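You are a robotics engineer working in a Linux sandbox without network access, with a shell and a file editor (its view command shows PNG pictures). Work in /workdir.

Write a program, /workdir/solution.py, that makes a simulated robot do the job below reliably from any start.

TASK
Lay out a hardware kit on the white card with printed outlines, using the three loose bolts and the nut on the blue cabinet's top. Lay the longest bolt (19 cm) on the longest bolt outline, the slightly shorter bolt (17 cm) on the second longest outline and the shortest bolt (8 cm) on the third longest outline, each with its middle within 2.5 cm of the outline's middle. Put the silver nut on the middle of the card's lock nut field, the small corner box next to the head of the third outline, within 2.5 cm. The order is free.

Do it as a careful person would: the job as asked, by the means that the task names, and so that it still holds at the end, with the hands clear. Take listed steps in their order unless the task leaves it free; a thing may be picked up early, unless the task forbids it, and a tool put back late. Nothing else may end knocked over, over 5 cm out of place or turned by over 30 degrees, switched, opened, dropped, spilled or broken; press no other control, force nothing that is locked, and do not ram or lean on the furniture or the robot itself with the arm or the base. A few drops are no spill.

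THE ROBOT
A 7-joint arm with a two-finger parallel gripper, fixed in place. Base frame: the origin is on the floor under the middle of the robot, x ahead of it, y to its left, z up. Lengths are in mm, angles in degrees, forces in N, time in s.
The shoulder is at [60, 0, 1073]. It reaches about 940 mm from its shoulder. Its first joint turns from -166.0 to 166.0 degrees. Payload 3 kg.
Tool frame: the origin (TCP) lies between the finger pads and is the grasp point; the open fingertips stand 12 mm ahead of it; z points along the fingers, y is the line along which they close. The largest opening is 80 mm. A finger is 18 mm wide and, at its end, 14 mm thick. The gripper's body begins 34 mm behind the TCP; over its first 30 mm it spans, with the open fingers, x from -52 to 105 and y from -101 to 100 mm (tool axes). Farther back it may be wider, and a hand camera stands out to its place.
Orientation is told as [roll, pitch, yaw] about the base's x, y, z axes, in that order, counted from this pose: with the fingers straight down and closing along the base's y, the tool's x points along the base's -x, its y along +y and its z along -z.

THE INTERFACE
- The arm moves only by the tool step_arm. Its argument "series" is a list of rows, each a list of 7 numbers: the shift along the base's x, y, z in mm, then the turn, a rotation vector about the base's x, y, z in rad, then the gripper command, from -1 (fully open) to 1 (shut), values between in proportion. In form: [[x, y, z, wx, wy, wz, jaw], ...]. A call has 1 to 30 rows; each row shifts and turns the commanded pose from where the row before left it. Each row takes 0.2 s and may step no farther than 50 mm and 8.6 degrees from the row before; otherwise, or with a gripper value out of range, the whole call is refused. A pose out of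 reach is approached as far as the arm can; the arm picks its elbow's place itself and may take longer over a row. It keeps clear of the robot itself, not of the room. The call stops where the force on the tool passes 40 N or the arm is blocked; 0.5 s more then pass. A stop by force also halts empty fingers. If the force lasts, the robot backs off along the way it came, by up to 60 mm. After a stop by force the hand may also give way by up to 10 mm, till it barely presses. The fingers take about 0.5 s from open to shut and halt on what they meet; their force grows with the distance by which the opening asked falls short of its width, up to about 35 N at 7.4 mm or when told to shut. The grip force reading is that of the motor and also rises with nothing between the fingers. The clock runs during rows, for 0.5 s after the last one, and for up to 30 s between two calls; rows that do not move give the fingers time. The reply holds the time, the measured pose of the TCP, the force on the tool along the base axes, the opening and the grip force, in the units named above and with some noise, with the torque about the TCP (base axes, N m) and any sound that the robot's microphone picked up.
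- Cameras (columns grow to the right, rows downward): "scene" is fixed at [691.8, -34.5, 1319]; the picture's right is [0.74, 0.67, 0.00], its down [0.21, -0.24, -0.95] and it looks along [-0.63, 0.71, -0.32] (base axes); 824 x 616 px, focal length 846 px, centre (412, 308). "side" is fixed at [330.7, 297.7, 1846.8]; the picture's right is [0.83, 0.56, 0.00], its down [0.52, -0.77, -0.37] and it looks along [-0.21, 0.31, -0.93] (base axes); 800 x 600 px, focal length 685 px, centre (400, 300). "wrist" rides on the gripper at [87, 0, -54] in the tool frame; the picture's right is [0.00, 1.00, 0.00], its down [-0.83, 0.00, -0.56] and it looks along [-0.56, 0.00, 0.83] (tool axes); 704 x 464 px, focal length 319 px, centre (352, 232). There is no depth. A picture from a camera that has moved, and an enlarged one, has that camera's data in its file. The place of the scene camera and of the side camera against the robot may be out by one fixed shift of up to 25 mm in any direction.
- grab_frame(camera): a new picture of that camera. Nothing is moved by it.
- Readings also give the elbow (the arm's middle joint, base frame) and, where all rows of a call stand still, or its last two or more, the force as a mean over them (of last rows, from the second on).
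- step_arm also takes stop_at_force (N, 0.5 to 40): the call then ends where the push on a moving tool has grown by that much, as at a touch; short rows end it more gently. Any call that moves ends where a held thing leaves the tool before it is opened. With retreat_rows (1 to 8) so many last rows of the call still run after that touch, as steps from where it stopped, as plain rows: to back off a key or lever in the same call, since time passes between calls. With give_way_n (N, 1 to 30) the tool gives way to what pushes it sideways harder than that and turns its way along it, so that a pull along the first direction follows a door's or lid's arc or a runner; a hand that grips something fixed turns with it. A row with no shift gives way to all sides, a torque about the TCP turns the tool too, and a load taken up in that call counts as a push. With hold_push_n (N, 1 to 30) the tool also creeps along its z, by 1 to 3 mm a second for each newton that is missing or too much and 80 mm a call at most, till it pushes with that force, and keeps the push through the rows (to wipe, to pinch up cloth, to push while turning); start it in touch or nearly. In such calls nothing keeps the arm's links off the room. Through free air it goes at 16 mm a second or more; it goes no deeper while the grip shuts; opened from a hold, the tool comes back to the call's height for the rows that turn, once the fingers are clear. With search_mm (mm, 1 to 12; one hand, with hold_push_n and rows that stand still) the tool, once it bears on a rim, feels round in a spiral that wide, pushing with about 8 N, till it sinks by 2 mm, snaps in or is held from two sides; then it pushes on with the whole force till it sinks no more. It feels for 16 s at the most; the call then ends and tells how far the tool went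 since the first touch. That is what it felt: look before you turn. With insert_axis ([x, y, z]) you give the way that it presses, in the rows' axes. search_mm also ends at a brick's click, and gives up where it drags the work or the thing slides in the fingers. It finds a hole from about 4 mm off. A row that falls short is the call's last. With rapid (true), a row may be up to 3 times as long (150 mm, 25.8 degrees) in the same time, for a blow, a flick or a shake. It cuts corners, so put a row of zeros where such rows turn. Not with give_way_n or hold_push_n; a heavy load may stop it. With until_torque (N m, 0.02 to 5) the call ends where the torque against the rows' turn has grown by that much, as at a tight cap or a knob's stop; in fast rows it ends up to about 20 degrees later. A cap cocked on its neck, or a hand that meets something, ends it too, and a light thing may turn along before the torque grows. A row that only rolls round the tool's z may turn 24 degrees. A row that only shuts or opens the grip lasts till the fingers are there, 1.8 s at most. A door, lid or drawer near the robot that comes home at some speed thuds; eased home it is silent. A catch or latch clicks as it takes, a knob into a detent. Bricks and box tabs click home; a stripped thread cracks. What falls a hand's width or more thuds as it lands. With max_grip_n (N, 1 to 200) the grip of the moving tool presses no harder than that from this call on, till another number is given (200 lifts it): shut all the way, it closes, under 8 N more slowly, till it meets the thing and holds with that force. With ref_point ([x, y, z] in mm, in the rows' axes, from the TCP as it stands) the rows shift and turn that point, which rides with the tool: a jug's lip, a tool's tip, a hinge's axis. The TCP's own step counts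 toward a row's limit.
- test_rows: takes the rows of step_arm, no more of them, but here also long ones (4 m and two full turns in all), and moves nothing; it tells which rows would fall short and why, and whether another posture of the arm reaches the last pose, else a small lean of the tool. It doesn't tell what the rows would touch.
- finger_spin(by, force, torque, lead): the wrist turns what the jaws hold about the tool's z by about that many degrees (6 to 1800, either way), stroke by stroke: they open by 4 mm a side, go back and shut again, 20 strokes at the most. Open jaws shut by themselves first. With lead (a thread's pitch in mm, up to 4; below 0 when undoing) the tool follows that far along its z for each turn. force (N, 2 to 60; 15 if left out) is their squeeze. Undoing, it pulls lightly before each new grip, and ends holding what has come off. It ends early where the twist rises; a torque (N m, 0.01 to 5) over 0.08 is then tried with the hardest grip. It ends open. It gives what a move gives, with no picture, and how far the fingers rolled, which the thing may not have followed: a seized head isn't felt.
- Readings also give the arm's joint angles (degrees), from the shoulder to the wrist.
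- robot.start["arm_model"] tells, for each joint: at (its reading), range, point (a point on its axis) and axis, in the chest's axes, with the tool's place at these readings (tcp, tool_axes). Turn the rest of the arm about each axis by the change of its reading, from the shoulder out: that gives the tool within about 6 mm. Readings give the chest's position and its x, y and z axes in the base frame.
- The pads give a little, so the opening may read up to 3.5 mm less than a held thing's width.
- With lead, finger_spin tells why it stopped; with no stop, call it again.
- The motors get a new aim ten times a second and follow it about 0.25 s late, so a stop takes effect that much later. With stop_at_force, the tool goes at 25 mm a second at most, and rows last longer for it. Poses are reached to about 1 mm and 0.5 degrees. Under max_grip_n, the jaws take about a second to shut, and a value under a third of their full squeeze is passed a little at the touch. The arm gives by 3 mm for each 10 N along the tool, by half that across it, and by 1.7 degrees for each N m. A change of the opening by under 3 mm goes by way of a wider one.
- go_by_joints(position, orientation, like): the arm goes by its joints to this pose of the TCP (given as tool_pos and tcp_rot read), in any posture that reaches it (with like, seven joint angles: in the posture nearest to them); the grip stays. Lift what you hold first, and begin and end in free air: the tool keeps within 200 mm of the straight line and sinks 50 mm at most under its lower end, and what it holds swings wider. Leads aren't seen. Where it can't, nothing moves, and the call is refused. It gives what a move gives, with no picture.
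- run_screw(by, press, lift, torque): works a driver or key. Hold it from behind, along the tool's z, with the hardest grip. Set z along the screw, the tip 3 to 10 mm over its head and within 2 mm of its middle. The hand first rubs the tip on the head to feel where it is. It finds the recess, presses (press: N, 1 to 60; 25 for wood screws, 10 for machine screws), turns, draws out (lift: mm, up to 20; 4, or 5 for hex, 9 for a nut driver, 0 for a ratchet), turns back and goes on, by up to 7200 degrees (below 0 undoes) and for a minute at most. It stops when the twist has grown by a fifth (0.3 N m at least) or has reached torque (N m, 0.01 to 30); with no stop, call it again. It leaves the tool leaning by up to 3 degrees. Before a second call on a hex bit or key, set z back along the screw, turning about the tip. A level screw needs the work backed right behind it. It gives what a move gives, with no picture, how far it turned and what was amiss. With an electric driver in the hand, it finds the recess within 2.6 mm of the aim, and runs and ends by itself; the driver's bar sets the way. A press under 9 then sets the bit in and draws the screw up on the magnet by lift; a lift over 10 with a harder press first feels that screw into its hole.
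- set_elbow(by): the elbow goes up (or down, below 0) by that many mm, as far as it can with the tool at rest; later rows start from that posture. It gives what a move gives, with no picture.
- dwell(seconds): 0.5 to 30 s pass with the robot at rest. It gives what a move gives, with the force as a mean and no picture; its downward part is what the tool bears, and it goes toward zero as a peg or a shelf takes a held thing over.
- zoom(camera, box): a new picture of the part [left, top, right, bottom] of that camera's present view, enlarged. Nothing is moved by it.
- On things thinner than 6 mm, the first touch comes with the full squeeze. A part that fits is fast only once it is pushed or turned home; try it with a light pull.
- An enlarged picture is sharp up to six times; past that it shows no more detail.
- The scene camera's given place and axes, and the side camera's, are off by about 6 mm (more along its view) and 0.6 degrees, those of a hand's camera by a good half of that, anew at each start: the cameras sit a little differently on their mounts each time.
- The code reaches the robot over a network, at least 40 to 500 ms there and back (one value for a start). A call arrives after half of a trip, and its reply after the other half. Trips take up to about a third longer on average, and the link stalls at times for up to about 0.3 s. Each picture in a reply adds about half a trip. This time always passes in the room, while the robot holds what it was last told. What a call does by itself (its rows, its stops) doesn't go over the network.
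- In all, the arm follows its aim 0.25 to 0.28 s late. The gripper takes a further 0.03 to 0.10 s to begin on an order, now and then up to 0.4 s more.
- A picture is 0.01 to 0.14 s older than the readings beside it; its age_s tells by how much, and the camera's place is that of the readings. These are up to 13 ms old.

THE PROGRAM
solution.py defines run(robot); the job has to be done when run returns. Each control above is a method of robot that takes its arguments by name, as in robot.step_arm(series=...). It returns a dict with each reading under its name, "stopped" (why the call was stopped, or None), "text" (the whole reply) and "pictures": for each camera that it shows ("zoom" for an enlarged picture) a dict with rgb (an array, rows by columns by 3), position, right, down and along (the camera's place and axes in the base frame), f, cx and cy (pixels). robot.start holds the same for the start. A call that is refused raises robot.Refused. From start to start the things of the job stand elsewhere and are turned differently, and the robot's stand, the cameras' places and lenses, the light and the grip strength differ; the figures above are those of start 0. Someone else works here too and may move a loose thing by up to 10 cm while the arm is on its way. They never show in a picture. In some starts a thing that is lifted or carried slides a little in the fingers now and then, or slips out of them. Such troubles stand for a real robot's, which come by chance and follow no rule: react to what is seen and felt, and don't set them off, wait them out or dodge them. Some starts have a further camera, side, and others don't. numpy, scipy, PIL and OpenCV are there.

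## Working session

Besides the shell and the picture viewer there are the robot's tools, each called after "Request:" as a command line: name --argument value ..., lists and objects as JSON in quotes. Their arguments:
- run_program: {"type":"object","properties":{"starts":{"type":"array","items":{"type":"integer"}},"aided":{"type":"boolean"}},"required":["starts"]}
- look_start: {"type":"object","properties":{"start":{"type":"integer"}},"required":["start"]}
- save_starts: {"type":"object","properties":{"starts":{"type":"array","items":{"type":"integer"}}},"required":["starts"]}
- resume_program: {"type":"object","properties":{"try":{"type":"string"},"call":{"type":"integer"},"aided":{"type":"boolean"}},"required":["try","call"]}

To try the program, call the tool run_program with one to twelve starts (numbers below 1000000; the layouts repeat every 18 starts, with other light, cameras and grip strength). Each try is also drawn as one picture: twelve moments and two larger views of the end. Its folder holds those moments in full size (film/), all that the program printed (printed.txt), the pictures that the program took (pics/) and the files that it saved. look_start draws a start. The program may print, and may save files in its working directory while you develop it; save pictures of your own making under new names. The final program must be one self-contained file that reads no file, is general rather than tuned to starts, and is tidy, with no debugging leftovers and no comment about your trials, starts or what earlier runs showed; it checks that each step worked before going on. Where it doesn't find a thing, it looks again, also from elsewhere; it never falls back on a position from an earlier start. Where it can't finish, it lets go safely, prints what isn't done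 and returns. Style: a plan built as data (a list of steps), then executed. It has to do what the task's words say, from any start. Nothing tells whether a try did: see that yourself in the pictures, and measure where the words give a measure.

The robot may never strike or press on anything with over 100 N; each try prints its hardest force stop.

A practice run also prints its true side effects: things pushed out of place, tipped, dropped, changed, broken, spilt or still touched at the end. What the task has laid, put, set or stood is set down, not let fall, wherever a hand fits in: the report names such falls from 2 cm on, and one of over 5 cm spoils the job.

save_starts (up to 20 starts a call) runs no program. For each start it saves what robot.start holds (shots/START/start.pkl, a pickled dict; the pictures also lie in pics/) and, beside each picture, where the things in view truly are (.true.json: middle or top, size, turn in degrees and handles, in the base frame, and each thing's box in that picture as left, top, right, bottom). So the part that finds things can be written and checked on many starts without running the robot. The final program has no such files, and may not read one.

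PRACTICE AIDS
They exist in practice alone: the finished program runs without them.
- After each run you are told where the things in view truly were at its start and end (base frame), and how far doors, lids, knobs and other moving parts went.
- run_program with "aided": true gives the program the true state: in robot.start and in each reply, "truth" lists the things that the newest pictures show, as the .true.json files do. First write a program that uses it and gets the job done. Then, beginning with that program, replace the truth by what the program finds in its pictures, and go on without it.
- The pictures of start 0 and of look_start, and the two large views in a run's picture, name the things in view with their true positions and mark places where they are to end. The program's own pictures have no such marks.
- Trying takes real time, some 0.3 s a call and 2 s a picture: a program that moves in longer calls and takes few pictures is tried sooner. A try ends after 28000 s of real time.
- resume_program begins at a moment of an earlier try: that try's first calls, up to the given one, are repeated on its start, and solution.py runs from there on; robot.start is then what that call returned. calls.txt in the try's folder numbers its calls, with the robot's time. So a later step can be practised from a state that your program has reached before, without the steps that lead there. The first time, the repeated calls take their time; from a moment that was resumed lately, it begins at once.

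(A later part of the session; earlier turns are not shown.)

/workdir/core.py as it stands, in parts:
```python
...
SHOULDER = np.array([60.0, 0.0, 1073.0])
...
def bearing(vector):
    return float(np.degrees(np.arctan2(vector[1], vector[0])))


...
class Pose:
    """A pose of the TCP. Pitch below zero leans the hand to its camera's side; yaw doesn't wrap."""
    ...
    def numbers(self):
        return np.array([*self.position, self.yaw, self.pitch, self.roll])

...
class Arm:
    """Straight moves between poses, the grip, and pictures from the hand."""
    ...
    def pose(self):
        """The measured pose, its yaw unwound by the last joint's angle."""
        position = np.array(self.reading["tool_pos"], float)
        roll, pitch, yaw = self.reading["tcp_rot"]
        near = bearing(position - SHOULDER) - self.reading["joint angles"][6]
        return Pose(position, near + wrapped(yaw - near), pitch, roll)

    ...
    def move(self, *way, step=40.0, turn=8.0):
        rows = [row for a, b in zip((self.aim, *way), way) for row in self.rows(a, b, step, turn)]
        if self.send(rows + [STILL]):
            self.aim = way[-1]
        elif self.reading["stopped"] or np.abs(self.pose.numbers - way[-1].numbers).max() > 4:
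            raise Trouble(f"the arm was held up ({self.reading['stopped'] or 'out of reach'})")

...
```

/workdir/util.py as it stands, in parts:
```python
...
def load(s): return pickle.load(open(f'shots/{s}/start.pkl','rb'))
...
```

```bash
cd /workdir && cat src/50_arm.py src/60_job.py
```

```text
# ---------------------------------------------------------------- the arm

class Trouble(Exception):
    """A step didn't work out."""


class Blocked(Trouble):
    """Another part has to be moved first."""


class Arm:
    """Straight moves between poses, the grip, and pictures from the hand."""

    def __init__(self, robot):
        self.robot = robot
        self.reading = robot.start
        self.opening = min(self.width, FULL_OPENING)
        self.aim = self.pose

    @property
    def width(self):
        return self.reading["gripper_width"]

    @property
    def pose(self):
        """The measured pose, its yaw unwound by the last joint's angle."""
        position = np.array(self.reading["tool_pos"], float)
        roll, pitch, yaw = self.reading["tcp_rot"]
        near = bearing(position - SHOULDER) - self.reading["joint angles"][6]
        return Pose(position, near + wrapped(yaw - near), pitch, roll)

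    @staticmethod
    def rows(start, goal, step, turn):
        change = goal.numbers - start.numbers
        count = int(np.ceil(max(np.linalg.norm(change[:3]) / step, np.abs(change[3:]).sum() / turn) - 0.01))
        way = [Pose(q[:3], *q[3:]) for q in np.linspace(start.numbers, goal.numbers, count + 1)]
        return [[*(b.position - a.position), *Rotation.from_matrix(b.rotation @ a.rotation.T).as_rotvec()]
                for a, b in zip(way, way[1:])]

    def send(self, rows, **options):
        """Runs the rows; False where they were cut short."""
        jaw = 1 - 2 * self.opening / FULL_OPENING
        series = [[float(value) for value in (*row, jaw)] for row in rows]
        for first in range(0, len(series), 30):
            try:
                self.reading = self.robot.step_arm(series=series[first:first + 30], **options)
            except self.robot.Refused as refusal:
                self.aim = self.pose
                raise Trouble(f"a move was refused ({refusal})") from refusal
            if self.reading["stopped"] or "out of reach" in self.reading["text"]:
                self.aim = self.pose
                return False
        return True

    def move(self, *way, step=40.0, turn=8.0):
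        rows = [row for a, b in zip((self.aim, *way), way) for row in self.rows(a, b, step, turn)]
        if self.send(rows + [STILL]):
            self.aim = way[-1]
        elif self.reading["stopped"] or np.abs(self.pose.numbers - way[-1].numbers).max() > 4:
            raise Trouble(f"the arm was held up ({self.reading['stopped'] or 'out of reach'})")

    def trim(self):
        """Takes up what the measured pose falls short of the aim."""
        aim, self.aim = self.aim, self.pose
        self.move(aim)

    def feel(self, goal, force, step, quick=0.0):
        """Goes to the goal or to a touch, the first so many mm in longer steps; True at a touch."""
        start = self.aim
        length = np.linalg.norm(goal.position - start.position)
        near = start.shifted((goal.position - start.position) * np.clip(quick / max(length, 1e-6), 0, 1))
        if self.send(self.rows(start, near, 3.5, 8) + self.rows(near, goal, step, 8) + [STILL], stop_at_force=force):
            self.aim = goal
            return False
        return True

    def ease_off(self):
        """Rises just out of touch."""
        touch = self.pose.position[2]
        for _ in range(3):
            if self.pose.position[2] < touch + 0.5:
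                self.move(self.aim.shifted([0, 0, 0.8]))

    def grip(self, opening):
        self.opening = opening
        self.send([STILL] * 3)

    def look(self, held=None):
        """A picture from the hand's camera, with the fingers and what they hold as its blinds."""
        hand = self.pose
        blinds = [hand.points(list(product((-11.5, 11.5), side * (self.width / 2 + np.array(across)), along)))
                  for side, (across, along) in product((-1, 1), FINGER_BLINDS)]
        if held:
            level = replace(hand, position=hand.points([0, 0, 7]), pitch=0.0, roll=0.0)
            reach = held.length / 2 + 30 if held.is_bolt else 14
            blinds.append(level.points(list(product((-reach, min(reach, 110)), (-14, 14), (-11, 14)))))
        picture = self.robot.grab_frame(camera="wrist")["pictures"]["wrist"]
        return replace(View.of(picture), blinds=tuple(blinds))


# ---------------------------------------------------------------- the job

class Job:
    """What is known of the scene, and the actions from which the plan's steps are made."""

    def __init__(self, robot):
        self.robot = robot
        self.arm = Arm(robot)
        self.mount = np.zeros(6)    # the hand camera's mounting error
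        self.scene = None
        self.held = None            # the grasp on the part in the hand
        self.misses = {}            # how far each part lay from its outline's middle when last checked

    # ---- moving and looking

    def travel(self, goal, top=None):
        """Goes to a pose; the hand turns only where it is clear of the walls."""
        top, start = top or self.scene.top, self.arm.aim
        way = [goal]
        if np.abs(goal.numbers - start.numbers)[3:].sum() > 3:
            way = [pulled_in(start, top), pulled_in(goal, top), goal]
        pace = dict(step=25.0, turn=6.0) if self.held else {}
        self.arm.move(*way, **pace)

    def observe(self):
        """Brings the scene up to date from where the hand is. Gives the card, if seen, and the parts' matches."""
        held = self.held and self.held.lying.part
        view = self.arm.look(held).remounted(self.mount)
        card = follow_card(view, self.scene.card)
        if card:
            self.scene = replace(self.scene, card=card)
        evidence = [weigh(view, self.scene)]
        matches = find_parts(evidence, self.scene)
        matches.pop(held, None)
        for part, lying in self.scene.parts.items():
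            if part not in matches or not matches[part].sure:
                match = fit_part(lying, evidence, self.scene, 0)
                if match.seen > 0.4 and match.fill > MIN_FILL:
                    matches[part] = replace(match, lead=0.0)
                    self.scene = self.scene.with_part(match.lying)
                elif match.seen > 0.4:
                    self.scene = self.scene.without(part)
        for match in matches.values():
            if match.sure:
                self.scene = self.scene.with_part(match.lying)
        return card, matches

    def look_at(self, xy, turn=0.0, height=220.0):
        self.arm.opening = FULL_OPENING
        self.travel(viewpoint(xy, self.scene.top.angle + turn, height, self.scene.top))
        return self.observe()

    def search(self, part):
        """Looks over the top, from two directions, until the part is seen whole."""
        top = self.scene.top
        spots = [(top.world(xy), turn) for turn in (0, 90) for xy in product((70, -90), (0, 200, -200))]
        hints = 3
        while spots:
            match = self.look_at(*spots.pop(0))[1].get(part)
            if match and match.sure:
                return
            if match and hints:
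                hints -= 1
                spots.insert(0, (match.lying.xy, 90 * (hints % 2)))
        raise Trouble(f"the {part.name} isn't to be seen on the cabinet's top")

    # ---- the survey

    def sight_card(self):
        """The card, roughly, from any camera; failing that, from new pictures with the hand elsewhere."""
        cameras = list(self.robot.start["pictures"])
        for swing in (None, 0, 45, 90, -45):
            if swing is not None:
                self.arm.move(Pose(SHOULDER + at_height(330 * heading(swing), 250.0), swing))
            for camera in cameras:
                view = View.of(self.robot.grab_frame(camera=camera)["pictures"][camera])
                card = spot_card(view)
                if card and print_match(view, card) > MIN_PRINT_MATCH:
                    return card
        raise Trouble("the card isn't to be seen")

    def survey(self):
        """Finds the card, the top and the parts, and calibrates the hand's camera on the card."""
        arm = self.arm
        card = self.sight_card()
        outwards = bearing(card.xy - SHOULDER[:2])
        arm.opening = FULL_OPENING
        arm.move(arm.aim.at(max(arm.aim.position[2], card.z + 200)),
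                 Pose(at_height(card.xy - 90 * heading(outwards), card.z + 310), outwards, 5.0))
        views = [arm.look()]
        cards = [spot_card(views[0])]
        top = cards[0] and spot_top(views, cards[0])
        if not top:
            raise Trouble("the card and the cabinet's rim aren't to be seen from above")
        poses = [Pose(at_height(top.world([-100, y]), top.z + 280), top.angle, 5.0) for y in (150, -150)]
        for turn, pitch, back, height in ((-70, 18, 20, 250), (100, -10, 110, 220)):
            xy = cards[0].xy - back * heading(top.angle + turn) - 40 * heading(top.angle)
            poses.append(Pose(at_height(xy, top.z + height), top.angle + turn, pitch))
        for pose in poses:
            self.travel(pulled_in(replace(pose, yaw=unwound(pose.yaw, pose.position[:2])), top), top)
            views.append(arm.look())
            cards.append(spot_card(views[-1]))
        sightings = [(view, card) for view, card in zip(views, cards) if card]
        mount, card, misfit = calibrate(*zip(*sightings))
        if len(sightings) < 4 or misfit > 0.7:
            raise Trouble("the views of the card don't agree")
        views = [view.remounted(mount) for view in views]
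        top, support = fit_top(views, replace(top, z=card.z - CARD_THICKNESS))
        if support < 120:
            raise Trouble("too little of the cabinet's rim was seen")
        scene = Scene(top, card, {})
        matches = find_parts([weigh(view, scene) for view in views], scene)
        self.mount = mount
        self.scene = replace(scene, parts={part: match.lying for part, match in matches.items() if match.sure})

    # ---- handling

    def approach(self, part):
        """Brings the hand over the part, looking anew till it lies where it was last seen. Gives the plan for it."""
        expected = None
        for _ in range(6):
            if part not in self.scene.parts:
                self.search(part)
                expected = None
            scene, lying = self.scene, self.scene.parts[part]
            plan = plan_grasp(lying, scene) or plan_nudge(lying, scene)
            if plan is None:
                self.scene = scene.without(part)
                raise Blocked(f"the hand has no room at the {part.name}")
            if isinstance(plan, Grasp) and not scene.on_card(lying.axis).any():
                self.pose_on_outline(plan)
            if expected and misplacement(lying, expected) < 8:
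                self.arm.opening = plan.opening
                self.travel(plan.pose.backed_off(HOVER))
                return plan
            expected = lying
            self.arm.opening = FULL_OPENING
            self.travel(plan.pose.backed_off(HOVER + 3.5 * max(0, -plan.pose.pitch)))
            if part not in self.observe()[1] and part not in self.look_at(lying.xy)[1]:
                self.scene = self.scene.without(part)
        raise Trouble(f"the {part.name} isn't where it was seen")

    def lower(self, pose, beyond):
        """Brings the empty fingers down to a pose and a little beyond, or to a touch."""
        arm = self.arm
        arm.move(pose.backed_off(20), step=12.0)
        arm.trim()
        return arm.feel(pose.backed_off(-beyond), 2.5, 1.0, quick=10.0)

    def nudge(self, part, nudge):
        arm = self.arm
        self.lower(nudge.pose, 1.0)
        if arm.pose.position[2] < nudge.pose.position[2] + 5:
            arm.feel(arm.aim.shifted(nudge.shift), 12.0, 3.0)
            arm.move(arm.aim.shifted(-3 * nudge.shift / np.linalg.norm(nudge.shift)))
        arm.move(arm.aim.backed_off(HOVER), step=20.0)
        lying = self.scene.parts[part]
        self.scene = self.scene.without(part)
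        self.look_at(lying.xy + nudge.shift[:2])

    def pick(self, grasp):
        arm, part = self.arm, grasp.lying.part
        touched = self.lower(grasp.pose, 3.5)
        self.scene = self.scene.without(part)
        if arm.pose.position[2] > grasp.pose.position[2] + grasp.bite + 1.5:
            raise Trouble(f"the fingers met something above the {part.name}")
        if touched and self.scene.on_card(arm.pose.points(fingertips(grasp.opening)), 2).any():
            arm.ease_off()      # closing fingers would drag the card
        arm.grip(0.0)
        if not 0.4 * part.shank < arm.width < part.head + 3:
            arm.grip(grasp.opening)
            raise Trouble(f"the fingers didn't close on the {part.name} (opening {arm.width:.1f} mm)")
        self.held = replace(grasp, pose=grasp.pose.at(arm.pose.position[2]))
        arm.move(arm.aim.shifted([0, 0, CARRY]), step=10.0)
        self.check_hold()

    def check_hold(self):
        part = self.held.lying.part
        if self.arm.width < 0.4 * part.shank:
            self.held = None
            raise Trouble(f"the {part.name} slipped out of the fingers")

    def pose_on_outline(self, grasp):
        part = grasp.lying.part
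        cost, pose = release_pose(grasp, self.scene.goal(part), self.scene)
        if not np.isfinite(cost):
            raise Blocked(f"there is no room on the outline of the {part.name}")
        return pose

    def carry_to_outline(self):
        """Carries the held part over its outline, following the card; gives the pose that sets it down."""
        checked = None
        for _ in range(4):
            goal, pose = self.scene.goal(self.held.lying.part), self.pose_on_outline(self.held)
            self.travel(pose.shifted([0, 0, CARRY - CARD_THICKNESS]))
            self.check_hold()
            if checked and misplacement(goal, checked) < 8:
                return pose
            checked = goal
            if not self.observe()[0]:
                raise Trouble("the card isn't where it was seen")
        raise Trouble("the card keeps moving")

    def carry_aside(self):
        """Carries the held part over the nearest free place on the mat; gives the pose that sets it down."""
        arm, grasp, scene = self.arm, self.held, self.scene
        part, angle = grasp.lying.part, grasp.lying.angle + arm.aim.yaw - grasp.pose.yaw
        arm.move(arm.aim.at(grasp.pose.position[2] + CARRY), step=10.0)
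        places = scene.top.world(grid(TOP_HALF - 60, 20.0)).reshape(-1, 2)
        for xy in sorted(places, key=lambda xy: np.linalg.norm(xy - arm.aim.position[:2])):
            goal = Lying(part, xy, angle)
            if not scene.on_card(goal.axis, 35).any():
                cost, pose = release_pose(grasp, goal, scene)
                if cost < 5:
                    self.travel(pose.shifted([0, 0, CARRY]))
                    self.scene = scene.with_part(goal)
                    return pose
        raise Trouble(f"there is no free place for the {part.name}")

    def set_down(self, pose):
        """Lowers the held part until it rests; False if it does so well above the pose."""
        arm = self.arm
        arm.move(pose.shifted([0, 0, 24]), step=10.0)
        arm.trim()
        below = pose.shifted([0, 0, -CARD_THICKNESS - 3])
        arm.feel(below, 4.0, 1.0, quick=14.0)
        self.check_hold()
        if arm.pose.position[2] > pose.position[2] + 2.5:
            arm.feel(below, 14.0, 1.0)      # a bolt that has tipped in the fingers comes level
            self.check_hold()
        return arm.pose.position[2] < pose.position[2] + 7

    def let_go(self):
        """Opens the fingers just clear of the ground, so that they don't drag the card, and lifts them."""
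        arm, part = self.arm, self.held.lying.part
        arm.ease_off()
        arm.grip(part.across + LETTING_GO)
        self.held = None
        arm.move(arm.aim.backed_off(HOVER), step=15.0)

    def recover(self):
        """Gets the hand empty and clear after trouble, and looks at the card afresh."""
        arm = self.arm
        with suppress(Trouble):
            if self.held:
                self.check_hold()
                self.set_down(self.carry_aside())
        with suppress(Trouble):
            if self.held:
                arm.feel(arm.aim.at(self.scene.top.z + FINGER_REACH), 3.0, 1.0)
                self.let_go()
            elif self.scene and arm.aim.position[2] < self.scene.top.z + FINGER_REACH + CARRY - 5:
                arm.move(arm.aim.backed_off(HOVER), step=15.0)
            if self.scene:
                self.check()

    # ---- the steps

    def check(self):
        """Looks at the card from above, and notes how far each part lies from its outline's middle."""
        for turn, height in ((0, 220), (0, 280), (60, 250), (-50, 250)):
            card, matches = self.look_at(self.scene.card.xy, turn, height)
            unclear = [part for part, match in matches.items()
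                       if not match.sure and self.scene.on_card(match.lying.xy)]
            if card and not unclear:
                break
        else:
            if not card:
                raise Trouble("the card isn't to be seen")
        self.misses = {part: misplacement(match.lying, self.scene.goal(part))
                       for part, match in matches.items() if match.sure}

    def is_laid(self, part, within=ON_TARGET):
        return self.misses.get(part, np.inf) < within

    def lay(self, part):
        """Takes a part to its outline, first nudging it clear if the hand has no room at it."""
        if self.is_laid(part):
            return
        self.misses.pop(part, None)
        for _ in range(5):
            plan = self.approach(part)
            if isinstance(plan, Grasp):
                break
            self.nudge(part, plan)
        else:
            raise Trouble(f"the {part.name} can't be nudged clear")
        self.pick(plan)
        if not self.set_down(self.carry_to_outline()):
            raise Trouble(f"something is under the {part.name}")
        self.let_go()
        self.check()
        if not self.is_laid(part):
            raise Trouble(f"the {part.name} doesn't lie on its outline")

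    def inspect(self):
        """The last look, with the hand clear; gives the parts that have to be laid again."""
        self.check()
        return [part for part in PARTS if not self.is_laid(part)]


def misplacement(lying, goal):
    """Distance of a part's middle from its goal or, if more, of a bolt's ends from the outline's axis."""
    askew = abs(np.sin(np.radians(lying.angle - goal.angle))) * lying.part.length / 2 * lying.part.is_bolt
    return max(float(np.linalg.norm(lying.xy - goal.xy)), askew)


@dataclass(frozen=True)
class Step:
    action: str             # a method of Job
    part: Part = None
    tries: int = 3

    def __str__(self):
        return f"{self.action} {self.part.name}" if self.part else self.action


PLAN = [Step("survey"), *(Step("lay", part, tries=7) for part in PARTS), Step("inspect")]


def execute(job, plan):
    """Works through the steps. One that fails is tried again: at once or, if blocked, after the others."""
    steps = list(plan)
    while steps:
        step = steps.pop(0)
        try:
            left = getattr(job, step.action)(*([step.part] if step.part else []))
            if left and step.tries > 1:
                steps += [*(Step("lay", part) for part in left), replace(step, tries=step.tries - 1)]
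        except Trouble as trouble:
            print(f"{step}: {trouble}")
            job.recover()
            if step.tries > 1:
                steps.insert(-1 if isinstance(trouble, Blocked) else 0, replace(step, tries=step.tries - 1))
            elif job.scene is None:
                return


def run(robot):
    job = Job(robot)
    execute(job, PLAN)
    for part in PARTS:
        if job.is_laid(part, TOLERANCE):
            print(f"done: the {part.name} lies on its outline, {job.misses[part]:.0f} mm off")
        else:
            print(f"NOT DONE: the {part.name} doesn't lie on its outline")
```

```bash
cd /workdir && ls runs/011_start51 && head -c 2500 runs/011_start51/calls.txt; echo; cat dev_tail.py; cat src/20_card.py src/30_parts.py
```

```text
calls.txt
dev.txt
film
film.png
pics
printed.txt
shots.pkl
solution.py
1 0.3 s grab_frame
2 4.2 s step_arm
3 4.6 s grab_frame
4 9.1 s step_arm
5 9.4 s grab_frame
6 12.4 s step_arm
7 12.8 s grab_frame
8 16.7 s step_arm
9 17.1 s grab_frame
10 23.8 s step_arm
11 24.2 s grab_frame
12 37.6 s step_arm
13 38.0 s grab_frame
14 41.3 s step_arm
15 42.9 s step_arm
16 44.2 s step_arm
17 48.2 s step_arm
18 49.9 s step_arm
19 51.8 s step_arm
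20 56.2 s step_arm
21 56.6 s grab_frame
22 59.8 s step_arm
23 61.2 s step_arm
24 62.5 s step_arm
25 66.8 s step_arm
26 68.0 s step_arm
27 69.2 s step_arm
28 71.1 s step_arm
29 72.8 s step_arm
30 76.3 s step_arm
31 76.6 s grab_frame
32 86.1 s step_arm
33 86.5 s grab_frame
34 89.5 s step_arm
35 91.1 s step_arm
36 92.4 s step_arm
37 96.8 s step_arm
38 98.4 s step_arm
39 100.3 s step_arm
40 104.5 s step_arm
41 104.8 s grab_frame
42 108.7 s step_arm
43 110.1 s step_arm
44 111.4 s step_arm
45 115.7 s step_arm
46 117.0 s step_arm
47 118.7 s step_arm
48 120.3 s step_arm
49 124.0 s step_arm
50 124.3 s grab_frame
51 132.0 s step_arm
52 135.4 s step_arm
53 135.8 s grab_frame
54 142.8 s step_arm
55 146.2 s step_arm
56 146.6 s grab_frame
57 153.9 s step_arm
58 157.4 s step_arm
59 157.7 s grab_frame
60 165.1 s step_arm
61 168.5 s step_arm
62 168.9 s grab_frame
63 175.7 s step_arm
64 179.2 s step_arm
65 179.5 s grab_frame
66 186.8 s step_arm
67 190.2 s step_arm
68 190.5 s grab_frame
69 197.9 s step_arm
70 201.4 s step_arm
71 201.8 s grab_frame
72 209.0 s step_arm
73 209.4 s grab_frame
74 213.7 s step_arm
75 215.3 s step_arm
76 216.6 s step_arm
77 220.9 s step_arm
78 222.6 s step_arm
79 224.5 s step_arm
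80 228.1 s step_arm
81 228.5 s grab_frame
82 231.1 s step_arm
83 232.6 s step_arm
84 233.8 s step_arm
85 238.0 s step_arm
86 239.3 s step_arm
87 240.6 s step_arm
88 242.3 s step_arm
89 244.0 s step_arm
90 246.1 s step_arm
91 246.4 s grab_frame
92 252.0 s step_arm
93 252.4 s grab_frame
94 260.5 s step_arm
95 264.0 s step_arm
96 264.3 s grab_frame
97 271.6 s step_arm
98 275.0 s step_arm
99 275.4 s grab_frame
100 283.4 s step_arm
101 286.9 s step_arm
102 287.2 s grab_frame
103 292.6 s step_arm
104 292.9 s grab_frame
105 301.5 s step_arm
106 305.0 s step_arm
107 305.4 s grab_frame
108 313.9 s step_arm
109 317.3 s step_arm
110 317.7 s grab_frame
111 325.8 s step_arm
112 329.3 s step_arm
113 329.6 s grab_frame
114 334.8 s step_arm
115 335.1 s grab_frame



# ======== development only
import pickle, time as _time
_NAMES={LONGEST:'counted extra long bolt',SECOND:'counted long bolt',SHORTEST:'spare medium bolt',NUT:'counted lock nut'}
_log=open('dev.txt','w');_shots=[];_run=run
def _say(*a): print(*a,file=_log,flush=True)
class _Spy:
    def __init__(s,r): s.r=r;s.start=r.start;s.Refused=r.Refused;s.truth=None;s.job=None
    def grab_frame(s,**k):
        f=s.r.grab_frame(**k);s.truth=f.get('truth');s.pic=f['pictures'][k['camera']];return f
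    def step_arm(s,**k):
        r=s.r.step_arm(**k)
        _say('    step',r['time'],len(k['series']),k.get('stop_at_force',''),r['tool_pos'],r['tcp_rot'],'w',r['gripper_width'],'F',r['ft_force'],'j7',r['joint angles'][6],(r['stopped'] or '')[:70],*[l for l in r['text'].split('\n') if 'reach' in l or 'sound' in l or 'hear' in l])
        return r
def _wrap(name):
    f=getattr(Job,name)
    def g(s,*a,**k):
        d=[]
        for x in a:
            if isinstance(x,Part):d.append(x.name)
            if isinstance(x,Grasp):d.append(f'{x.pose.numbers.round(1)} open {x.opening} bite {x.bite:.1f} room {x.pose.room(s.scene.top):.0f} stretch {x.pose.stretch:.0f}')
            if isinstance(x,Nudge):d.append(f'{x.pose.numbers.round(1)} shift {x.shift.round()} room {x.pose.room(s.scene.top):.0f}')
            if isinstance(x,Pose):d.append(f'{x.numbers.round(1)} room {x.room(s.scene.top):.0f}')
        _say(name,*d)
        try: return f(s,*a,**k)
        except Trouble as t:
            _say('  TROUBLE in',name,t);raise
    setattr(Job,name,g)
for _n in ['survey','lay','search','nudge','pick','carry_to_outline','set_down','carry_aside','let_go','recover','check','inspect']:_wrap(_n)
_look=Arm.look
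def _l(s,held=None):
    v=_look(s,held);j=s.robot.job
    _shots.append(dict(pic=s.robot.pic,blinds=v.blinds,truth=s.robot.truth,held=held and held.name,time=s.reading['time'],mount=j.mount,
        scene=j.scene and dict(top=(j.scene.top.xy,j.scene.top.angle,j.scene.top.z),card=(j.scene.card.xy,j.scene.card.angle,j.scene.card.z),parts={p.name:(l.xy,l.angle) for p,l in j.scene.parts.items()})))
    return v
Arm.look=_l
_obs=Job.observe
def _o(s):
    t0=_time.process_time();card,matches=_obs(s);T={t['name']:t for t in s.robot.truth or []}
    o=f'  obs#{len(_shots)-1} {_time.process_time()-t0:.1f}s card '
    if card:
        t=T.get('next kit card');o+=str((card.xy-t['centre'][:2]).round(1)) if t else str(card.xy.round())
    for p,m in matches.items():
        t=T.get(_NAMES[p]);o+=f' | {p.name[:4]} '
        if t:
            e=Frame(np.array(t['centre'][:2]),t['yaw'],0).local(m.lying.xy);o+=f"e{e[0]:.1f},{e[1]:.1f},{wrapped(m.lying.angle-t['yaw']-180)*p.is_bolt:.0f}"
        else:o+=f'@{m.lying.xy.round()},{m.lying.angle:.0f}'
        o+=f" f{m.fill:.2f} s{m.seen:.2f}{' SURE' if m.sure else ''}"
    _say(o);return card,matches
Job.observe=_o
_init=Job.__init__
def _i(s,r): _init(s,r);r.job=s
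Job.__init__=_i
def run(robot):
    try:_run(_Spy(robot))
    finally: pickle.dump(_shots,open('shots.pkl','wb'))


# ---------------------------------------------------------------- the card and the cabinet's top

@cache
def printed_ink():
    """How much ink the card bears, from 0 to 1, as a plan with one pixel to the mm."""
    points = grid(CARD_HALF, 1.0)

    def from_box(x0, y0, x1, y1):
        return box_distance(points - [(x0 + x1) / 2, (y0 + y1) / 2], [(x1 - x0) / 2, (y1 - y0) / 2])
    lines = [np.abs(from_box(*box)) for box in PRINT_BOXES]
    lines += [np.abs(np.linalg.norm(points - [x, y], axis=-1) - r) for x, y, r in PRINT_RINGS]
    lines += [np.maximum(from_box(*box), 0) for box in PRINT_THREADS]
    lines += [np.maximum(from_box(x0, y, x1, y), 0) for x0, x1, y in PRINT_TEXTS]
    return np.exp(-np.min(lines, axis=0) ** 2 / 2).astype(np.float32)


def fine_lines(plan):
    """How much darker than its close surroundings each pixel of a plan is."""
    paper = cv2.morphologyEx(plan, cv2.MORPH_CLOSE, disc(7))
    return np.sqrt(blurred((paper - plan) / (paper + 60), 1.5) + 0.01) - 0.1


@cache
def printed_lines():
    return fine_lines(200 - 150 * printed_ink())[6:-6, 6:-6]


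def print_match(view, card):
    """Correlation of the picture with the print that a card lying there would show."""
    plan, seen = view.from_above(view.whiteness, card, CARD_HALF - 6, 1.0)
    seen = ndimage.minimum_filter(seen, 7)
    if seen.mean() < 0.15:
        return 0.0
    shown, printed = (lines[seen] - lines[seen].mean() for lines in (fine_lines(plan), printed_lines()))
    return float(shown @ printed / (np.linalg.norm(shown) * np.linalg.norm(printed) + 1e-9))


def edge_match(view, card):
    """Share of the card's edge in sight at which the picture is much whiter inside than outside."""
    round_it = heading(np.arange(0, 360, 3)).T
    round_it /= np.abs(round_it).max(axis=1, keepdims=True)
    points = card.world(round_it[:, None] * (CARD_HALF + [[-4], [4]]))
    values, seen = view.sample(view.whiteness, at_height(points, card.z))
    inside, outside = values[seen.all(axis=1)].T
    return (inside > 1.3 * outside).sum() / max(len(inside), 20)


def spot_card(view):
    """The card in any picture that shows all of it; its height follows from its size."""
    white = blurred(view.whiteness, 0.7)
    best, best_match = None, 0.15
    for level in range(60, 250, 20):
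        contours, _ = cv2.findContours((white > level).astype(np.uint8), cv2.RETR_LIST, cv2.CHAIN_APPROX_NONE)
        for contour in contours:
            if cv2.contourArea(contour) < 2000:
                continue
            patch = cv2.drawContours(np.zeros(white.shape, np.uint8), [contour], 0, 1, -1)
            patch = cv2.morphologyEx(patch, cv2.MORPH_OPEN, disc(11))
            if patch.sum() < 2000:
                continue
            hull = cv2.convexHull(cv2.findNonZero(patch))[:, 0].astype(float)
            outline = view.on_level(hull, view.position[2] - 500).astype(np.float32)
            middle, sides, angle = cv2.minAreaRect(outline)
            ratio = max(sides) / max(min(sides), 1)
            if abs(ratio - CARD_HALF[0] / CARD_HALF[1]) > 0.15 or cv2.contourArea(outline) < 0.85 * np.prod(sides):
                continue
            scale = np.sqrt(4 * CARD_HALF.prod() / np.prod(sides))
            xy = view.position[:2] + scale * (np.array(middle) - view.position[:2])
            for turn in (0, 180):
                card = Frame(xy, angle + turn + 90 * (sides[1] > sides[0]), view.position[2] - 500 * scale)
                match = print_match(view, card)
                if match > best_match:
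                    best, best_match = card, match
    return best


def scan_for_card(view, card):
    """The place within 15 cm and 40 degrees of the card's last one at which its print fits best."""
    half, reach = CARD_HALF - 6, 150
    best, best_score = card, 0.0
    kernel = printed_lines()[::2, ::2] - printed_lines().mean()
    for turn in np.arange(-40, 41, 2.0):
        turned = replace(card, angle=card.angle + turn)
        plan, seen = view.from_above(view.whiteness, turned, half + reach, 1.0)
        lines = (fine_lines(plan) * ndimage.minimum_filter(seen, 7))[::2, ::2]
        _, score, _, corner = cv2.minMaxLoc(cv2.matchTemplate(lines, kernel, cv2.TM_CCORR))
        if score > best_score:
            best, best_score = replace(turned, xy=turned.world(2 * np.array(corner) - reach)), score
    return best


def follow_card(view, card):
    """The card, moved or not, in a view that may show only a part of it; None if it isn't in sight."""
    if view.from_above(view.whiteness, card, CARD_HALF, 5.0)[1].mean() < 0.25:
        return None
    for find in (lambda: card, lambda: spot_card(view), lambda: scan_for_card(view, card)):
        guess = find()
        if guess is None:
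            continue

        def placed(q):
            return Frame(guess.xy + q[:2], guess.angle + q[2] / 2, card.z)

        fit = minimize(lambda q: -print_match(view, placed(q)), np.zeros(3), method="Nelder-Mead",
                       options=dict(initial_simplex=2 * np.eye(4, 3), xatol=0.2, fatol=0.01))
        if -fit.fun > MIN_PRINT_MATCH and edge_match(view, placed(fit.x)) > MIN_EDGE_MATCH:
            return placed(fit.x)
    return None


def edge_pixels(view, image, frame, half, side, reach, contrast, falling=True):
    """Pixels along one side (an outward unit vector) of a box where the image steps outwards."""
    side = np.array(side, float)
    along = side[::-1]
    offsets = np.arange(-reach, reach + 0.1, 0.25)
    stations = np.linspace(-0.92, 0.92, 50)[:, None] * along * half + side * half
    points = at_height(frame.world(stations[:, None] + offsets[:, None] * side), frame.z)
    profile, seen = view.sample(image, points)
    step = ndimage.gaussian_filter1d(profile, 4, axis=1, order=1) * (-10 if falling else 10)
    rows, peak = np.arange(len(step)), step.argmax(axis=1)
    good = seen.all(axis=1) & (step[rows, peak] > contrast) & (peak > 0) & (peak < len(offsets) - 1)
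    return view.pixels(points[rows, peak][good])


SIDES = ((1, 0), (-1, 0), (0, 1), (0, -1))


def card_edges(view, card, reach):
    white = view.whiteness
    return [edge_pixels(view, white, card, CARD_HALF, side, reach, 25) for side in SIDES]


def edge_errors(view, edges, frame, half):
    return np.concatenate([frame.local(view.on_level(pixels, frame.z)) @ side - half @ np.abs(side)
                           for pixels, side in zip(edges, SIDES)])


def calibrate(views, cards):
    """The hand camera's mounting error and the card, from several views of the card lying still.

    Also gives the worst view's median misfit.
    """
    edges = [card_edges(view, card, 8) for view, card in zip(views, cards)]

    def misfits(q):
        card = Frame(q[6:8], q[8], q[9])
        return [edge_errors(view.remounted(q[:6]), found, card, CARD_HALF + q[10])
                for view, found in zip(views, edges)]

    def residuals(q):
        return np.concatenate([*misfits(q), q[:3] / 8, q[3:6] / 0.8, q[10:] * 2])

    first = cards[0]
    q = least_squares(residuals, [0] * 6 + [*first.xy, first.angle, first.z, 0], loss="soft_l1", f_scale=0.3).x
    worst = max(np.median(np.abs(errors)) if len(errors) else np.inf for errors in misfits(q))
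    return q[:6], Frame(q[6:8], q[8], q[9]), worst


def spot_top(views, card):
    """The cabinet's top: a blue rim of the known size round a dark mat, with the card inside it."""
    step, half = 5.0, np.array([700.0, 700.0])
    level = Frame(card.xy, bearing(card.xy), card.z - CARD_THICKNESS + RIM_HEIGHT)
    blue, dark = 0.0, 0.0
    for view in views:
        plan, seen = view.from_above(blurred(view.blueness, 1.0), level, half, step)
        blue = blue + np.clip(plan - ndimage.grey_opening(plan, 9), 0, 0.2) / 0.2 * seen
        plan, seen = view.from_above(view.whiteness, level, half, step)
        dark = dark + np.where(plan < 110, 1.0, -1.0) * seen
    cells = grid([430, 430], step)
    best, best_score = None, 0.15
    for turn in np.arange(-75, 75.1, 1.5):
        turned = Frame(np.zeros(2), turn, 0.0)
        distance = box_distance(turned.local(cells), TOP_HALF)
        rim = np.exp(-((distance + RIM_WIDTH / 2) / 6) ** 2)
        mat = (distance < -20) & (distance > -60)
        score = (correlate(blue, rim / rim.sum()) + 0.3 * correlate(dark, mat / mat.sum())) / len(views)
        score[box_distance(turned.local(grid(half, step)), TOP_HALF - 80) > 0] = 0
        peak = np.unravel_index(score.argmax(), score.shape)
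        if score[peak] > best_score:
            best_score = score[peak]
            best = Frame(level.world(grid(half, step)[peak]), level.angle + turn, card.z - CARD_THICKNESS)
    return best


def fit_top(views, top):
    """The top, fitted to that edge of each rim's upper face which is turned away from the camera."""
    rim = replace(top, z=top.z + RIM_HEIGHT)
    found = []
    for view in views:
        blue = view.blueness
        for side in SIDES:
            outer = rim.local(view.position) @ side < TOP_HALF @ np.abs(side)
            half = TOP_HALF if outer else TOP_HALF - RIM_WIDTH
            pixels = edge_pixels(view, blue, rim, half, side, 10, 0.04, falling=outer)
            found.append((view.on_level(pixels, rim.z), np.array(side), half @ np.abs(side)))

    def residuals(q):
        frame = Frame(q[:2], q[2], rim.z)
        return np.concatenate([frame.local(points) @ side - edge for points, side, edge in found])

    q = least_squares(residuals, [*top.xy, top.angle], loss="cauchy").x
    return Frame(q[:2], q[2], top.z), int((np.abs(residuals(q)) < 2.5).sum())


# ---------------------------------------------------------------- the parts

@dataclass(frozen=True, eq=False)
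class Lying:
    """A part at rest: its middle, and the bearing from its tip to its head."""
    part: Part
    xy: np.ndarray
    angle: float = 0.0

    def along(self, offset):
        return self.xy + np.multiply.outer(offset, heading(self.angle))

    @property
    def axis(self):
        return self.along(np.linspace(-0.5, 0.5, 30) * (self.part.length - self.part.shank))

    def distance(self, points):
        """Level distance from points to its outline."""
        local = Frame(self.xy, self.angle, 0.0).local(points)
        part = self.part
        if not part.is_bolt:
            return np.linalg.norm(local, axis=-1) - part.head / 2
        head = box_distance(local - [(part.length - HEAD_LENGTH) / 2, 0], [HEAD_LENGTH / 2, part.head / 2])
        return np.minimum(head, box_distance(local, [part.length / 2, part.shank / 2]))


@dataclass(frozen=True, eq=False)
class Scene:
    """The cabinet's top at the mat's level, the card at its own, and the parts where last seen."""
    top: Frame
    card: Frame
    parts: dict

    @cached_property
    def cells(self):
        """Where the pixels of a plan of the top lie."""
        return self.top.world(grid(TOP_HALF, 1.0))

    def on_card(self, points, margin=0.0):
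        return box_distance(self.card.local(points), CARD_HALF) < margin

    def ground(self, points, margin=0.0):
        return np.where(self.on_card(points, margin), self.card.z, self.top.z)

    def axis_height(self, lying, offset=0.0):
        """Height of a part's axis at an offset from its middle: a bolt rests on its head and its tip."""
        part = lying.part
        if not part.is_bolt:
            return float(self.ground(lying.xy)) + part.height / 2
        tip, head = self.ground(lying.along(np.array([-0.47, 0.47]) * part.length))
        ends = [tip + part.shank / 2, head + part.height / 2]
        at = np.interp([0.0, offset], [-part.length / 2, part.length / 2], ends)
        return at[1] + max(0.0, self.ground(lying.xy) + part.shank / 2 - at[0])

    def heights(self, points, margin):
        """Height of the highest thing within a margin of each point."""
        heights = self.ground(points, margin)
        on_rim = box_distance(self.top.local(points), TOP_HALF) > -RIM_WIDTH - margin
        heights = np.where(on_rim, self.top.z + RIM_HEIGHT, heights)
        for part, lying in self.parts.items():
            crown = self.axis_height(lying, part.length / 2) + part.height / 2
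            heights = np.where(lying.distance(points) < margin, np.maximum(heights, crown), heights)
        return heights

    def has_room_for(self, lying):
        """Whether a part could lie there without touching the rim or another part."""
        return self.without(lying.part).heights(lying.axis, lying.part.across / 2 + 1).max() <= self.card.z

    def goal(self, part):
        return Lying(part, self.card.world(part.field), self.card.angle + 180)

    def with_part(self, lying):
        return replace(self, parts={**self.parts, lying.part: lying})

    def without(self, part):
        return replace(self, parts={p: lying for p, lying in self.parts.items() if p != part})


@dataclass(frozen=True, eq=False)
class Evidence:
    """A view as a plan of the top, one pixel to the mm: 1 where it shows a bolt or the nut, -1 where not."""
    camera: np.ndarray
    seen: np.ndarray
    bolt: np.ndarray
    nut: np.ndarray

    def of(self, part):
        return self.bolt if part.is_bolt else self.nut


def weigh(view, scene):
    """Bolts are greener and the nut is bluer than the grey mat and card; bolts also have thin highlights."""
    top = scene.top
    rgb, seen = view.from_above(blurred(view.rgb, 0.7), replace(top, z=top.z + PLAN_HEIGHT), TOP_HALF, 1.0)
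    cells = grid(TOP_HALF, 1.0)
    slopes = (cells - top.local(view.position)) / (view.position[2] - top.z - PLAN_HEIGHT)
    seen &= np.linalg.norm(slopes, axis=-1) < 1.6
    within_rim = np.maximum(*(box_distance(cells + slopes * drop, TOP_HALF)
                              for drop in (PLAN_HEIGHT, PLAN_HEIGHT - RIM_HEIGHT))) < -RIM_WIDTH - 2
    on_card = scene.on_card(top.world(cells + slopes * (PLAN_HEIGHT - CARD_THICKNESS)))

    light = np.log(blurred(rgb, 0.6) + 8)
    tints = np.diff(light, axis=2) - CARD_TINT * on_card[..., None]
    neutral = seen & within_rim & (rgb[..., 1] < 245)
    if neutral.sum() > 500:
        tints -= np.median(tints[neutral], axis=0)
    green, blue = np.moveaxis(tints, -1, 0)
    bluer = blue - 0.4 * green
    unlined = cv2.morphologyEx(np.ascontiguousarray(light[..., 1]), cv2.MORPH_CLOSE, disc(5))
    shine = np.minimum(light[..., 1], unlined) - cv2.morphologyEx(unlined, cv2.MORPH_OPEN, disc(17))

    bolt = np.maximum((green - 0.07 + 0.02 * on_card) / 0.03, np.where(within_rim, (shine - 0.55) / 0.15, -1))
    bolt = np.minimum(bolt, np.where(within_rim, (0.045 - bluer) / 0.015, (0.27 - green - blue) / 0.04))
    nut = np.minimum((blue - 0.06 + 0.02 * on_card) / 0.03, (bluer - np.where(within_rim, 0.015, 0.06)) / 0.02)
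    bolt, nut = (np.where(on_card, cv2.morphologyEx(plan, cv2.MORPH_CLOSE, disc(9)), plan) for plan in (bolt, nut))
    most = np.where(box_distance(cells, TOP_HALF) < -RIM_WIDTH, 1, -1)
    return Evidence(view.position, seen, np.clip(bolt, -1, most), np.clip(nut, -1, most))


def silhouette(lying, points, slopes):
    """Distance from the part's outline of rays through points at its axis's level, with these slopes."""
    part, frame = lying.part, Frame(lying.xy, lying.angle, 0.0)
    local, slopes = frame.local(points), slopes @ frame.axes.T
    if not part.is_bolt:
        rise = (local * slopes).sum(axis=1) / ((slopes ** 2).sum(axis=1) + 1e-9)
        rise = np.clip(rise, -part.height / 2, part.height / 4)
        return np.linalg.norm(local - slopes * rise[:, None], axis=1) - (part.shank + part.head) / 4
    stretch = 1 + slopes[:, 1] ** 2
    across = np.abs(local[:, 1]) / np.sqrt(stretch)
    along = local[:, 0] - slopes[:, 0] * slopes[:, 1] * local[:, 1] / stretch

    def cylinder(middle, length, radius):
        chord = np.sqrt(np.maximum(radius ** 2 - across ** 2, 0) / stretch)
        return np.maximum(across - radius, np.abs(along - middle) - length / 2 - np.abs(slopes[:, 0]) * chord)

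    return np.minimum(cylinder(0, part.length, part.shank / 2),
                      cylinder((part.length - HEAD_LENGTH) / 2, HEAD_LENGTH, (part.height + part.head) / 4))


@dataclass(frozen=True, eq=False)
class Match:
    lying: Lying
    score: float        # evidence inside its outline, in square mm
    fill: float         # mean evidence in what is seen of its outline
    seen: float         # share in sight of its outline with a margin round it
    lead: float = np.inf    # of its score over any other way to name the bolts in sight

    @property
    def sure(self):
        return self.seen > 0.95 and self.lead > 50


def fit_part(guess, evidence, scene, slide, others=()):
    """The part's place near a guess at which its outline best covers the evidence.

    What the other bolts account for counts neither for it nor against it.
    """
    part, frame = guess.part, Frame(guess.xy, guess.angle, 0.0)
    patch = box_distance(frame.local(scene.cells), [part.length / 2 + slide + 16, 24]) < 0
    cells, seen = scene.cells[patch], [item.seen[patch] for item in evidence]
    sightings = np.sum(seen, axis=0)
    if sightings.sum() == 0:
        return Match(guess, 0.0, 0.0, 0.0)
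    level = scene.top.z + PLAN_HEIGHT
    slopes = np.concatenate([(cells[mask] - item.camera[:2]) / (item.camera[2] - level)
                             for item, mask in zip(evidence, seen)])
    points = np.concatenate([cells[mask] for mask in seen]) - slopes * (scene.axis_height(guess) - level)
    values = np.concatenate([item.of(part)[patch][mask] for item, mask in zip(evidence, seen)])
    shares = np.concatenate([1.0 / sightings[mask] for mask in seen])
    for other in others:
        shares[(other.distance(points) < 2) & (values > 0)] = 0

    def placed(q):
        return Lying(part, frame.world(q[:2]), guess.angle + np.degrees(q[2] / part.length) * part.is_bolt)

    def cover(q):
        return np.clip(0.5 - silhouette(placed(q), points, slopes) / 2, 0, 1) * shares

    def cost(q):
        return 0.05 * (q @ q) - cover(q) @ values

    first = min((np.array([shift, 0.0, 0.0]) for shift in np.arange(-slide, slide + 1, 4)), key=cost)
    simplex = np.vstack([first, first + 2.5 * np.eye(3)])
    q = minimize(cost, first, method="Nelder-Mead", options=dict(initial_simplex=simplex, xatol=0.15, fatol=1)).x
    lying, covered = placed(q), cover(q)
    near = lying.distance(cells) < 9
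    score = float(covered @ values)
    return Match(lying, score, score / (covered.sum() + 1), (sightings[near] > 0).sum() / max(near.sum(), 1))


def mean_plan(evidence, part):
    return sum(item.of(part) * item.seen for item in evidence) / np.maximum(sum(1.0 * item.seen for item in evidence), 1)


def find_rods(plan, top):
    """Each straight run of bolt pixels in a plan of the top, as a headless bolt of that length."""
    plan, cells = blurred(plan, 1.0)[::2, ::2], grid(TOP_HALF, 1.0)[::2, ::2]
    angles, offsets = np.arange(0, 180, 6.0), np.arange(-200, 201, 2.0)
    bars = [box_distance(Frame(np.zeros(2), angle, 0.0).local(grid([32, 32], 2.0)), [29, 4]) < 0 for angle in angles]
    strip, middle = np.stack(np.meshgrid(offsets, [-3, 0, 3]), axis=-1), len(offsets) // 2
    rods = []
    while len(rods) < 4:
        responses = np.array([correlate(plan, bar / bar.sum()) for bar in bars])
        if responses.max() < 0.3:
            break
        direction, *peak = np.unravel_index(responses.argmax(), responses.shape)
        runs = []
        for turn, shift in product(np.arange(-8, 8.1, 1), (-3, 0, 3)):
            angle = angles[direction] + turn
            line = Frame(cells[tuple(peak)] + shift * heading(angle + 90), angle, 0.0)
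            index = np.moveaxis((line.world(strip) - cells[0, 0])[..., ::-1] / 2, -1, 0)
            total = np.cumsum(ndimage.map_coordinates(plan, index, order=1, cval=-1).mean(axis=0) - 0.02)
            first, last = total[:middle].argmin(), middle + total[middle:].argmax()
            runs.append((total[last] - total[first], line, offsets[first], offsets[last]))
        _, line, first, last = max(runs, key=lambda run: run[0])
        rod = Lying(replace(LONGEST, length=last - first, head=LONGEST.shank),
                    top.world(line.world([(first + last) / 2 + 1, 0])), top.angle + line.angle)
        plan[rod.distance(top.world(cells)) < 5] = -0.3
        rods.append(rod)
    return rods


def find_bolts(evidence, scene):
    """Names the rods in sight so that the bolts' outlines cover the most evidence."""
    rods = find_rods(mean_plan(evidence, LONGEST), scene.top)
    bolts = [part for part in PARTS if part.is_bolt]
    fits = {}
    for (index, rod), part in product(enumerate(rods), bolts):
        slide = 6 + abs(rod.part.length - part.length) / 2
        others = [other for other in rods if other is not rod]
        match = max((fit_part(Lying(part, rod.xy, rod.angle + turn), evidence, scene, slide, others)
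                     for turn in (0, 180)), key=lambda match: match.score)
        if match.fill > MIN_FILL and match.score > 250:
            fits[part, index] = match
    namings = []
    for choice in product([None, *range(len(rods))], repeat=len(bolts)):
        pairs = {(part, index) for part, index in zip(bolts, choice) if index is not None}
        if pairs <= fits.keys() and len({index for _, index in pairs}) == len(pairs):
            namings.append((sum(fits[pair].score for pair in pairs), pairs))
    best, pairs = max(namings, key=lambda naming: naming[0])
    return {pair[0]: replace(fits[pair], lead=best - max(total for total, other in namings if pair not in other))
            for pair in pairs}


def find_nut(evidence, scene):
    spots = correlate(np.maximum(mean_plan(evidence, NUT), -0.3), disc(21))
    peak = np.unravel_index(spots.argmax(), spots.shape)
    match = fit_part(Lying(NUT, scene.cells[peak]), evidence, scene, 0)
    return {NUT: match} if match.fill > MIN_FILL and match.score > 80 else {}


def find_parts(evidence, scene):
    """A match for each part that the views show, wholly or in part."""
    return {**find_bolts(evidence, scene), **find_nut(evidence, scene)}
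```

```bash
cd /workdir && python -c "
import pickle
d=pickle.load(open('shots/0/start.pkl','rb'))
print(d.keys())
print(d['arm_model'])
print(d['text'])
"; ls shots/*/pics | grep -c side; for i in $(seq 0 17); do echo -n "$i: "; ls shots/$i/pics | grep png | tr '\n' ' '; echo; done
```

```text
dict_keys(['stopped', 'text', 'time', 'tool_pos', 'tcp_rot', 'ft_force', 'torque', 'gripper_width', 'grasp_force', 'joint angles', 'elbow', 'chest position', 'chest axes', 'pictures', 'arm_model'])
{'at': [71.54, -29.85, 23.53, 122.14, 11.5, 85.69, 91.35], 'range': [[-164.0, 164.0], [-99.0, 99.0], [-164.0, 164.0], [6.0, 174.0], [-164.0, 164.0], [-33.0, 179.0], [-209.0, 119.0]], 'point': [[60.0, 0.0, 0.0], [60.0, 0.0, 0.0], [10.2, -149.2, 274.1], [-0.3, -76.5, 311.7], [-25.9, 312.0, 363.5], [-25.9, 312.0, 363.5], [-28.0, 399.9, 256.5]], 'axis': [[0.0, 0.0, 1.0], [-0.9485, 0.3167, 0.0], [-0.1576, -0.4721, 0.8673], [-0.9793, -0.0381, -0.1987], [-0.0236, 0.9969, -0.075], [-0.9997, -0.0236, 0.0], [0.0, 0.0001, -1.0]], 'slides': [False, False, False, False, False, False, False], 'tcp': [-28.0, 400.0, 156.5], 'tool_axes': [[-1.0, 0.0, 0.0], [0.0, 1.0, 0.0001], [0.0, 0.0001, -1.0]]}
time: 0.0
tool_pos: [-28.0, 400.0, 1229.5]
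tcp_rot: [0.0, 0.0, 0.0]
ft_force: [1.6, -0.1, -1.3]
torque: [0.02, -0.02, 0.03]
gripper_width: 80.1
grasp_force: 0.1
joint angles: [71.5, -29.9, 23.5, 122.1, 11.5, 85.7, 91.4]
elbow: [-1.3, -79.2, 1385.9]
chest position: [-0.0, -0.0, 1073.0]
chest axes: [[1.0, 0.0, 0.0], [0.0, 1.0, 0.0], [0.0, 0.0, 1.0]]
54
0: 000_scene.png 000_side.png 000_wrist.png 
1: 000_scene.png 000_side.png 000_wrist.png 
2: 000_scene.png 000_side.png 000_wrist.png 
3: 000_scene.png 000_side.png 000_wrist.png 
4: 000_scene.png 000_side.png 000_wrist.png 
5: 000_scene.png 000_side.png 000_wrist.png 
6: 000_scene.png 000_side.png 000_wrist.png 
7: 000_scene.png 000_side.png 000_wrist.png 
8: 000_scene.png 000_side.png 000_wrist.png 
9: 000_scene.png 000_side.png 000_wrist.png 
10: 000_scene.png 000_side.png 000_wrist.png 
11: 000_scene.png 000_side.png 000_wrist.png 
12: 000_scene.png 000_side.png 000_wrist.png 
13: 000_scene.png 000_side.png 000_wrist.png 
14: 000_scene.png 000_side.png 000_wrist.png 
15: 000_scene.png 000_side.png 000_wrist.png 
16: 000_scene.png 000_side.png 000_wrist.png 
17: 000_scene.png 000_side.png 000_wrist.png 
```

```bash
cd /workdir && cat probe_tail.py | head -40; cat build.sh sub.py; sed -i "s/'j7',r\['joint angles'\]\[6\]/'j',[round(a) for a in r['joint angles']]/" dev_tail.py && grep -n "joint angles" dev_tail.py; grep -h "^    step" runs/011_start33/dev.txt | head -80 | cut -c1-150
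```

```text
def run(robot):
    print([ (j['range']) for j in robot.start['arm_model']['joints']] if 'joints' in robot.start['arm_model'] else robot.start['arm_model'])
    arm=Arm(robot)
    for r,az in ((480,75),(600,75)):
        xy=SHOULDER[:2]+r*heading(az)
        arm.move(Pose(at_height(xy,1200.),az))
        arm.move(Pose(at_height(xy,1030.),az))
        for tws in ([-90,-110,-118,-124,-130,-136,-142,-150],[0,90,180,200,208,214,220,226]):
            for tw in tws:
                try: arm.move(Pose(at_height(xy,1030.),az+tw))
                except Trouble as t: print('T',t,arm.reading['text'][:300]);break
                print(r,tw,arm.pose.numbers.round(1),arm.reading['joint angles'],arm.reading['elbow'],arm.reading['time'])
        arm.move(Pose(at_height(xy,1030.),az))
        print(r,0,arm.reading['joint angles'],arm.reading['elbow'])
        if r==560: continue
#!/bin/bash
cd /workdir; cat src/*.py > core.py; if [ -n "$1" ]; then cat core.py $1 > solution.py; else cp core.py solution.py; fi; python3 -c "import solution"
def sub(f,a,b):
    f='/workdir/src/'+f
    s=open(f).read();assert s.count(a)==1,(f,s.count(a),a);open(f,'w').write(s.replace(a,b))
14:        _say('    step',r['time'],len(k['series']),k.get('stop_at_force',''),r['tool_pos'],r['tcp_rot'],'w',r['gripper_width'],'F',r['ft_force'],'j',[round(a) for a in r['joint angles']],(r['stopped'] or '')[:70],*[l for l in r['text'].split('\n') if 'reach' in l or 'sound' in l or 'hear' in l])grep: runs/011_start33/dev.txt: No such file or directory
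```

```bash
cd /workdir && ls runs | tr '\n' ' '; cat > probe_tail.py <<'EOF'

def run(robot):
    arm=Arm(robot)
    def show(tag): print(tag,arm.pose.numbers.round(1),[round(a) for a in arm.reading['joint angles']],arm.reading['elbow'],arm.reading['time'])
    show('start')
    arm.opening=80
    goal=Pose(np.array([680.,263,1018]),-90.)
    rows=[[float(v) for v in (*r,-1)] for r in arm.rows(arm.aim,goal,40,8)]
    t=robot.test_rows(series=rows);print({k:v for k,v in t.items() if k!='pictures'})
    p=arm.pose
    b=bearing(p.position-SHOULDER)
    j=list(arm.reading['joint angles'])
    like=[b,10,0,j[3],0,j[5],b-p.yaw]
    r=robot.go_by_joints(position=arm.reading['tool_pos'],orientation=arm.reading['tcp_rot'],like=[float(a) for a in like])
    print(r['text']);arm.reading=r;arm.aim=arm.pose;show('reset')
    rows=[[float(v) for v in (*r,-1)] for r in arm.rows(arm.aim,goal,40,8)]
    t=robot.test_rows(series=rows);print({k:v for k,v in t.items() if k!='pictures'})
    try:
        arm.move(goal);show('goal')
        arm.move(Pose(np.array([740.,292,1018]),-90.));show('goal2')
    except Trouble as t: print(t,arm.reading['text'])
EOF
./build.sh probe_tail.py
```

```text
002_start7 003_start3 004_start0 004_start12 005_start0 005_start12 005_start7 006_start0 007_start3 007_start7 008_start0 008_start11 008_start12 008_start4 009_start1 009_start12 009_start4 009_start5 009_start6 009_start9 010_start20 010_start26 010_start28 010_start31 010_start32 010_start33 010_start34 010_start35 011_start36 011_start37 011_start40 011_start41 011_start43 011_start45 011_start47 011_start48 011_start50 011_start51 
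```

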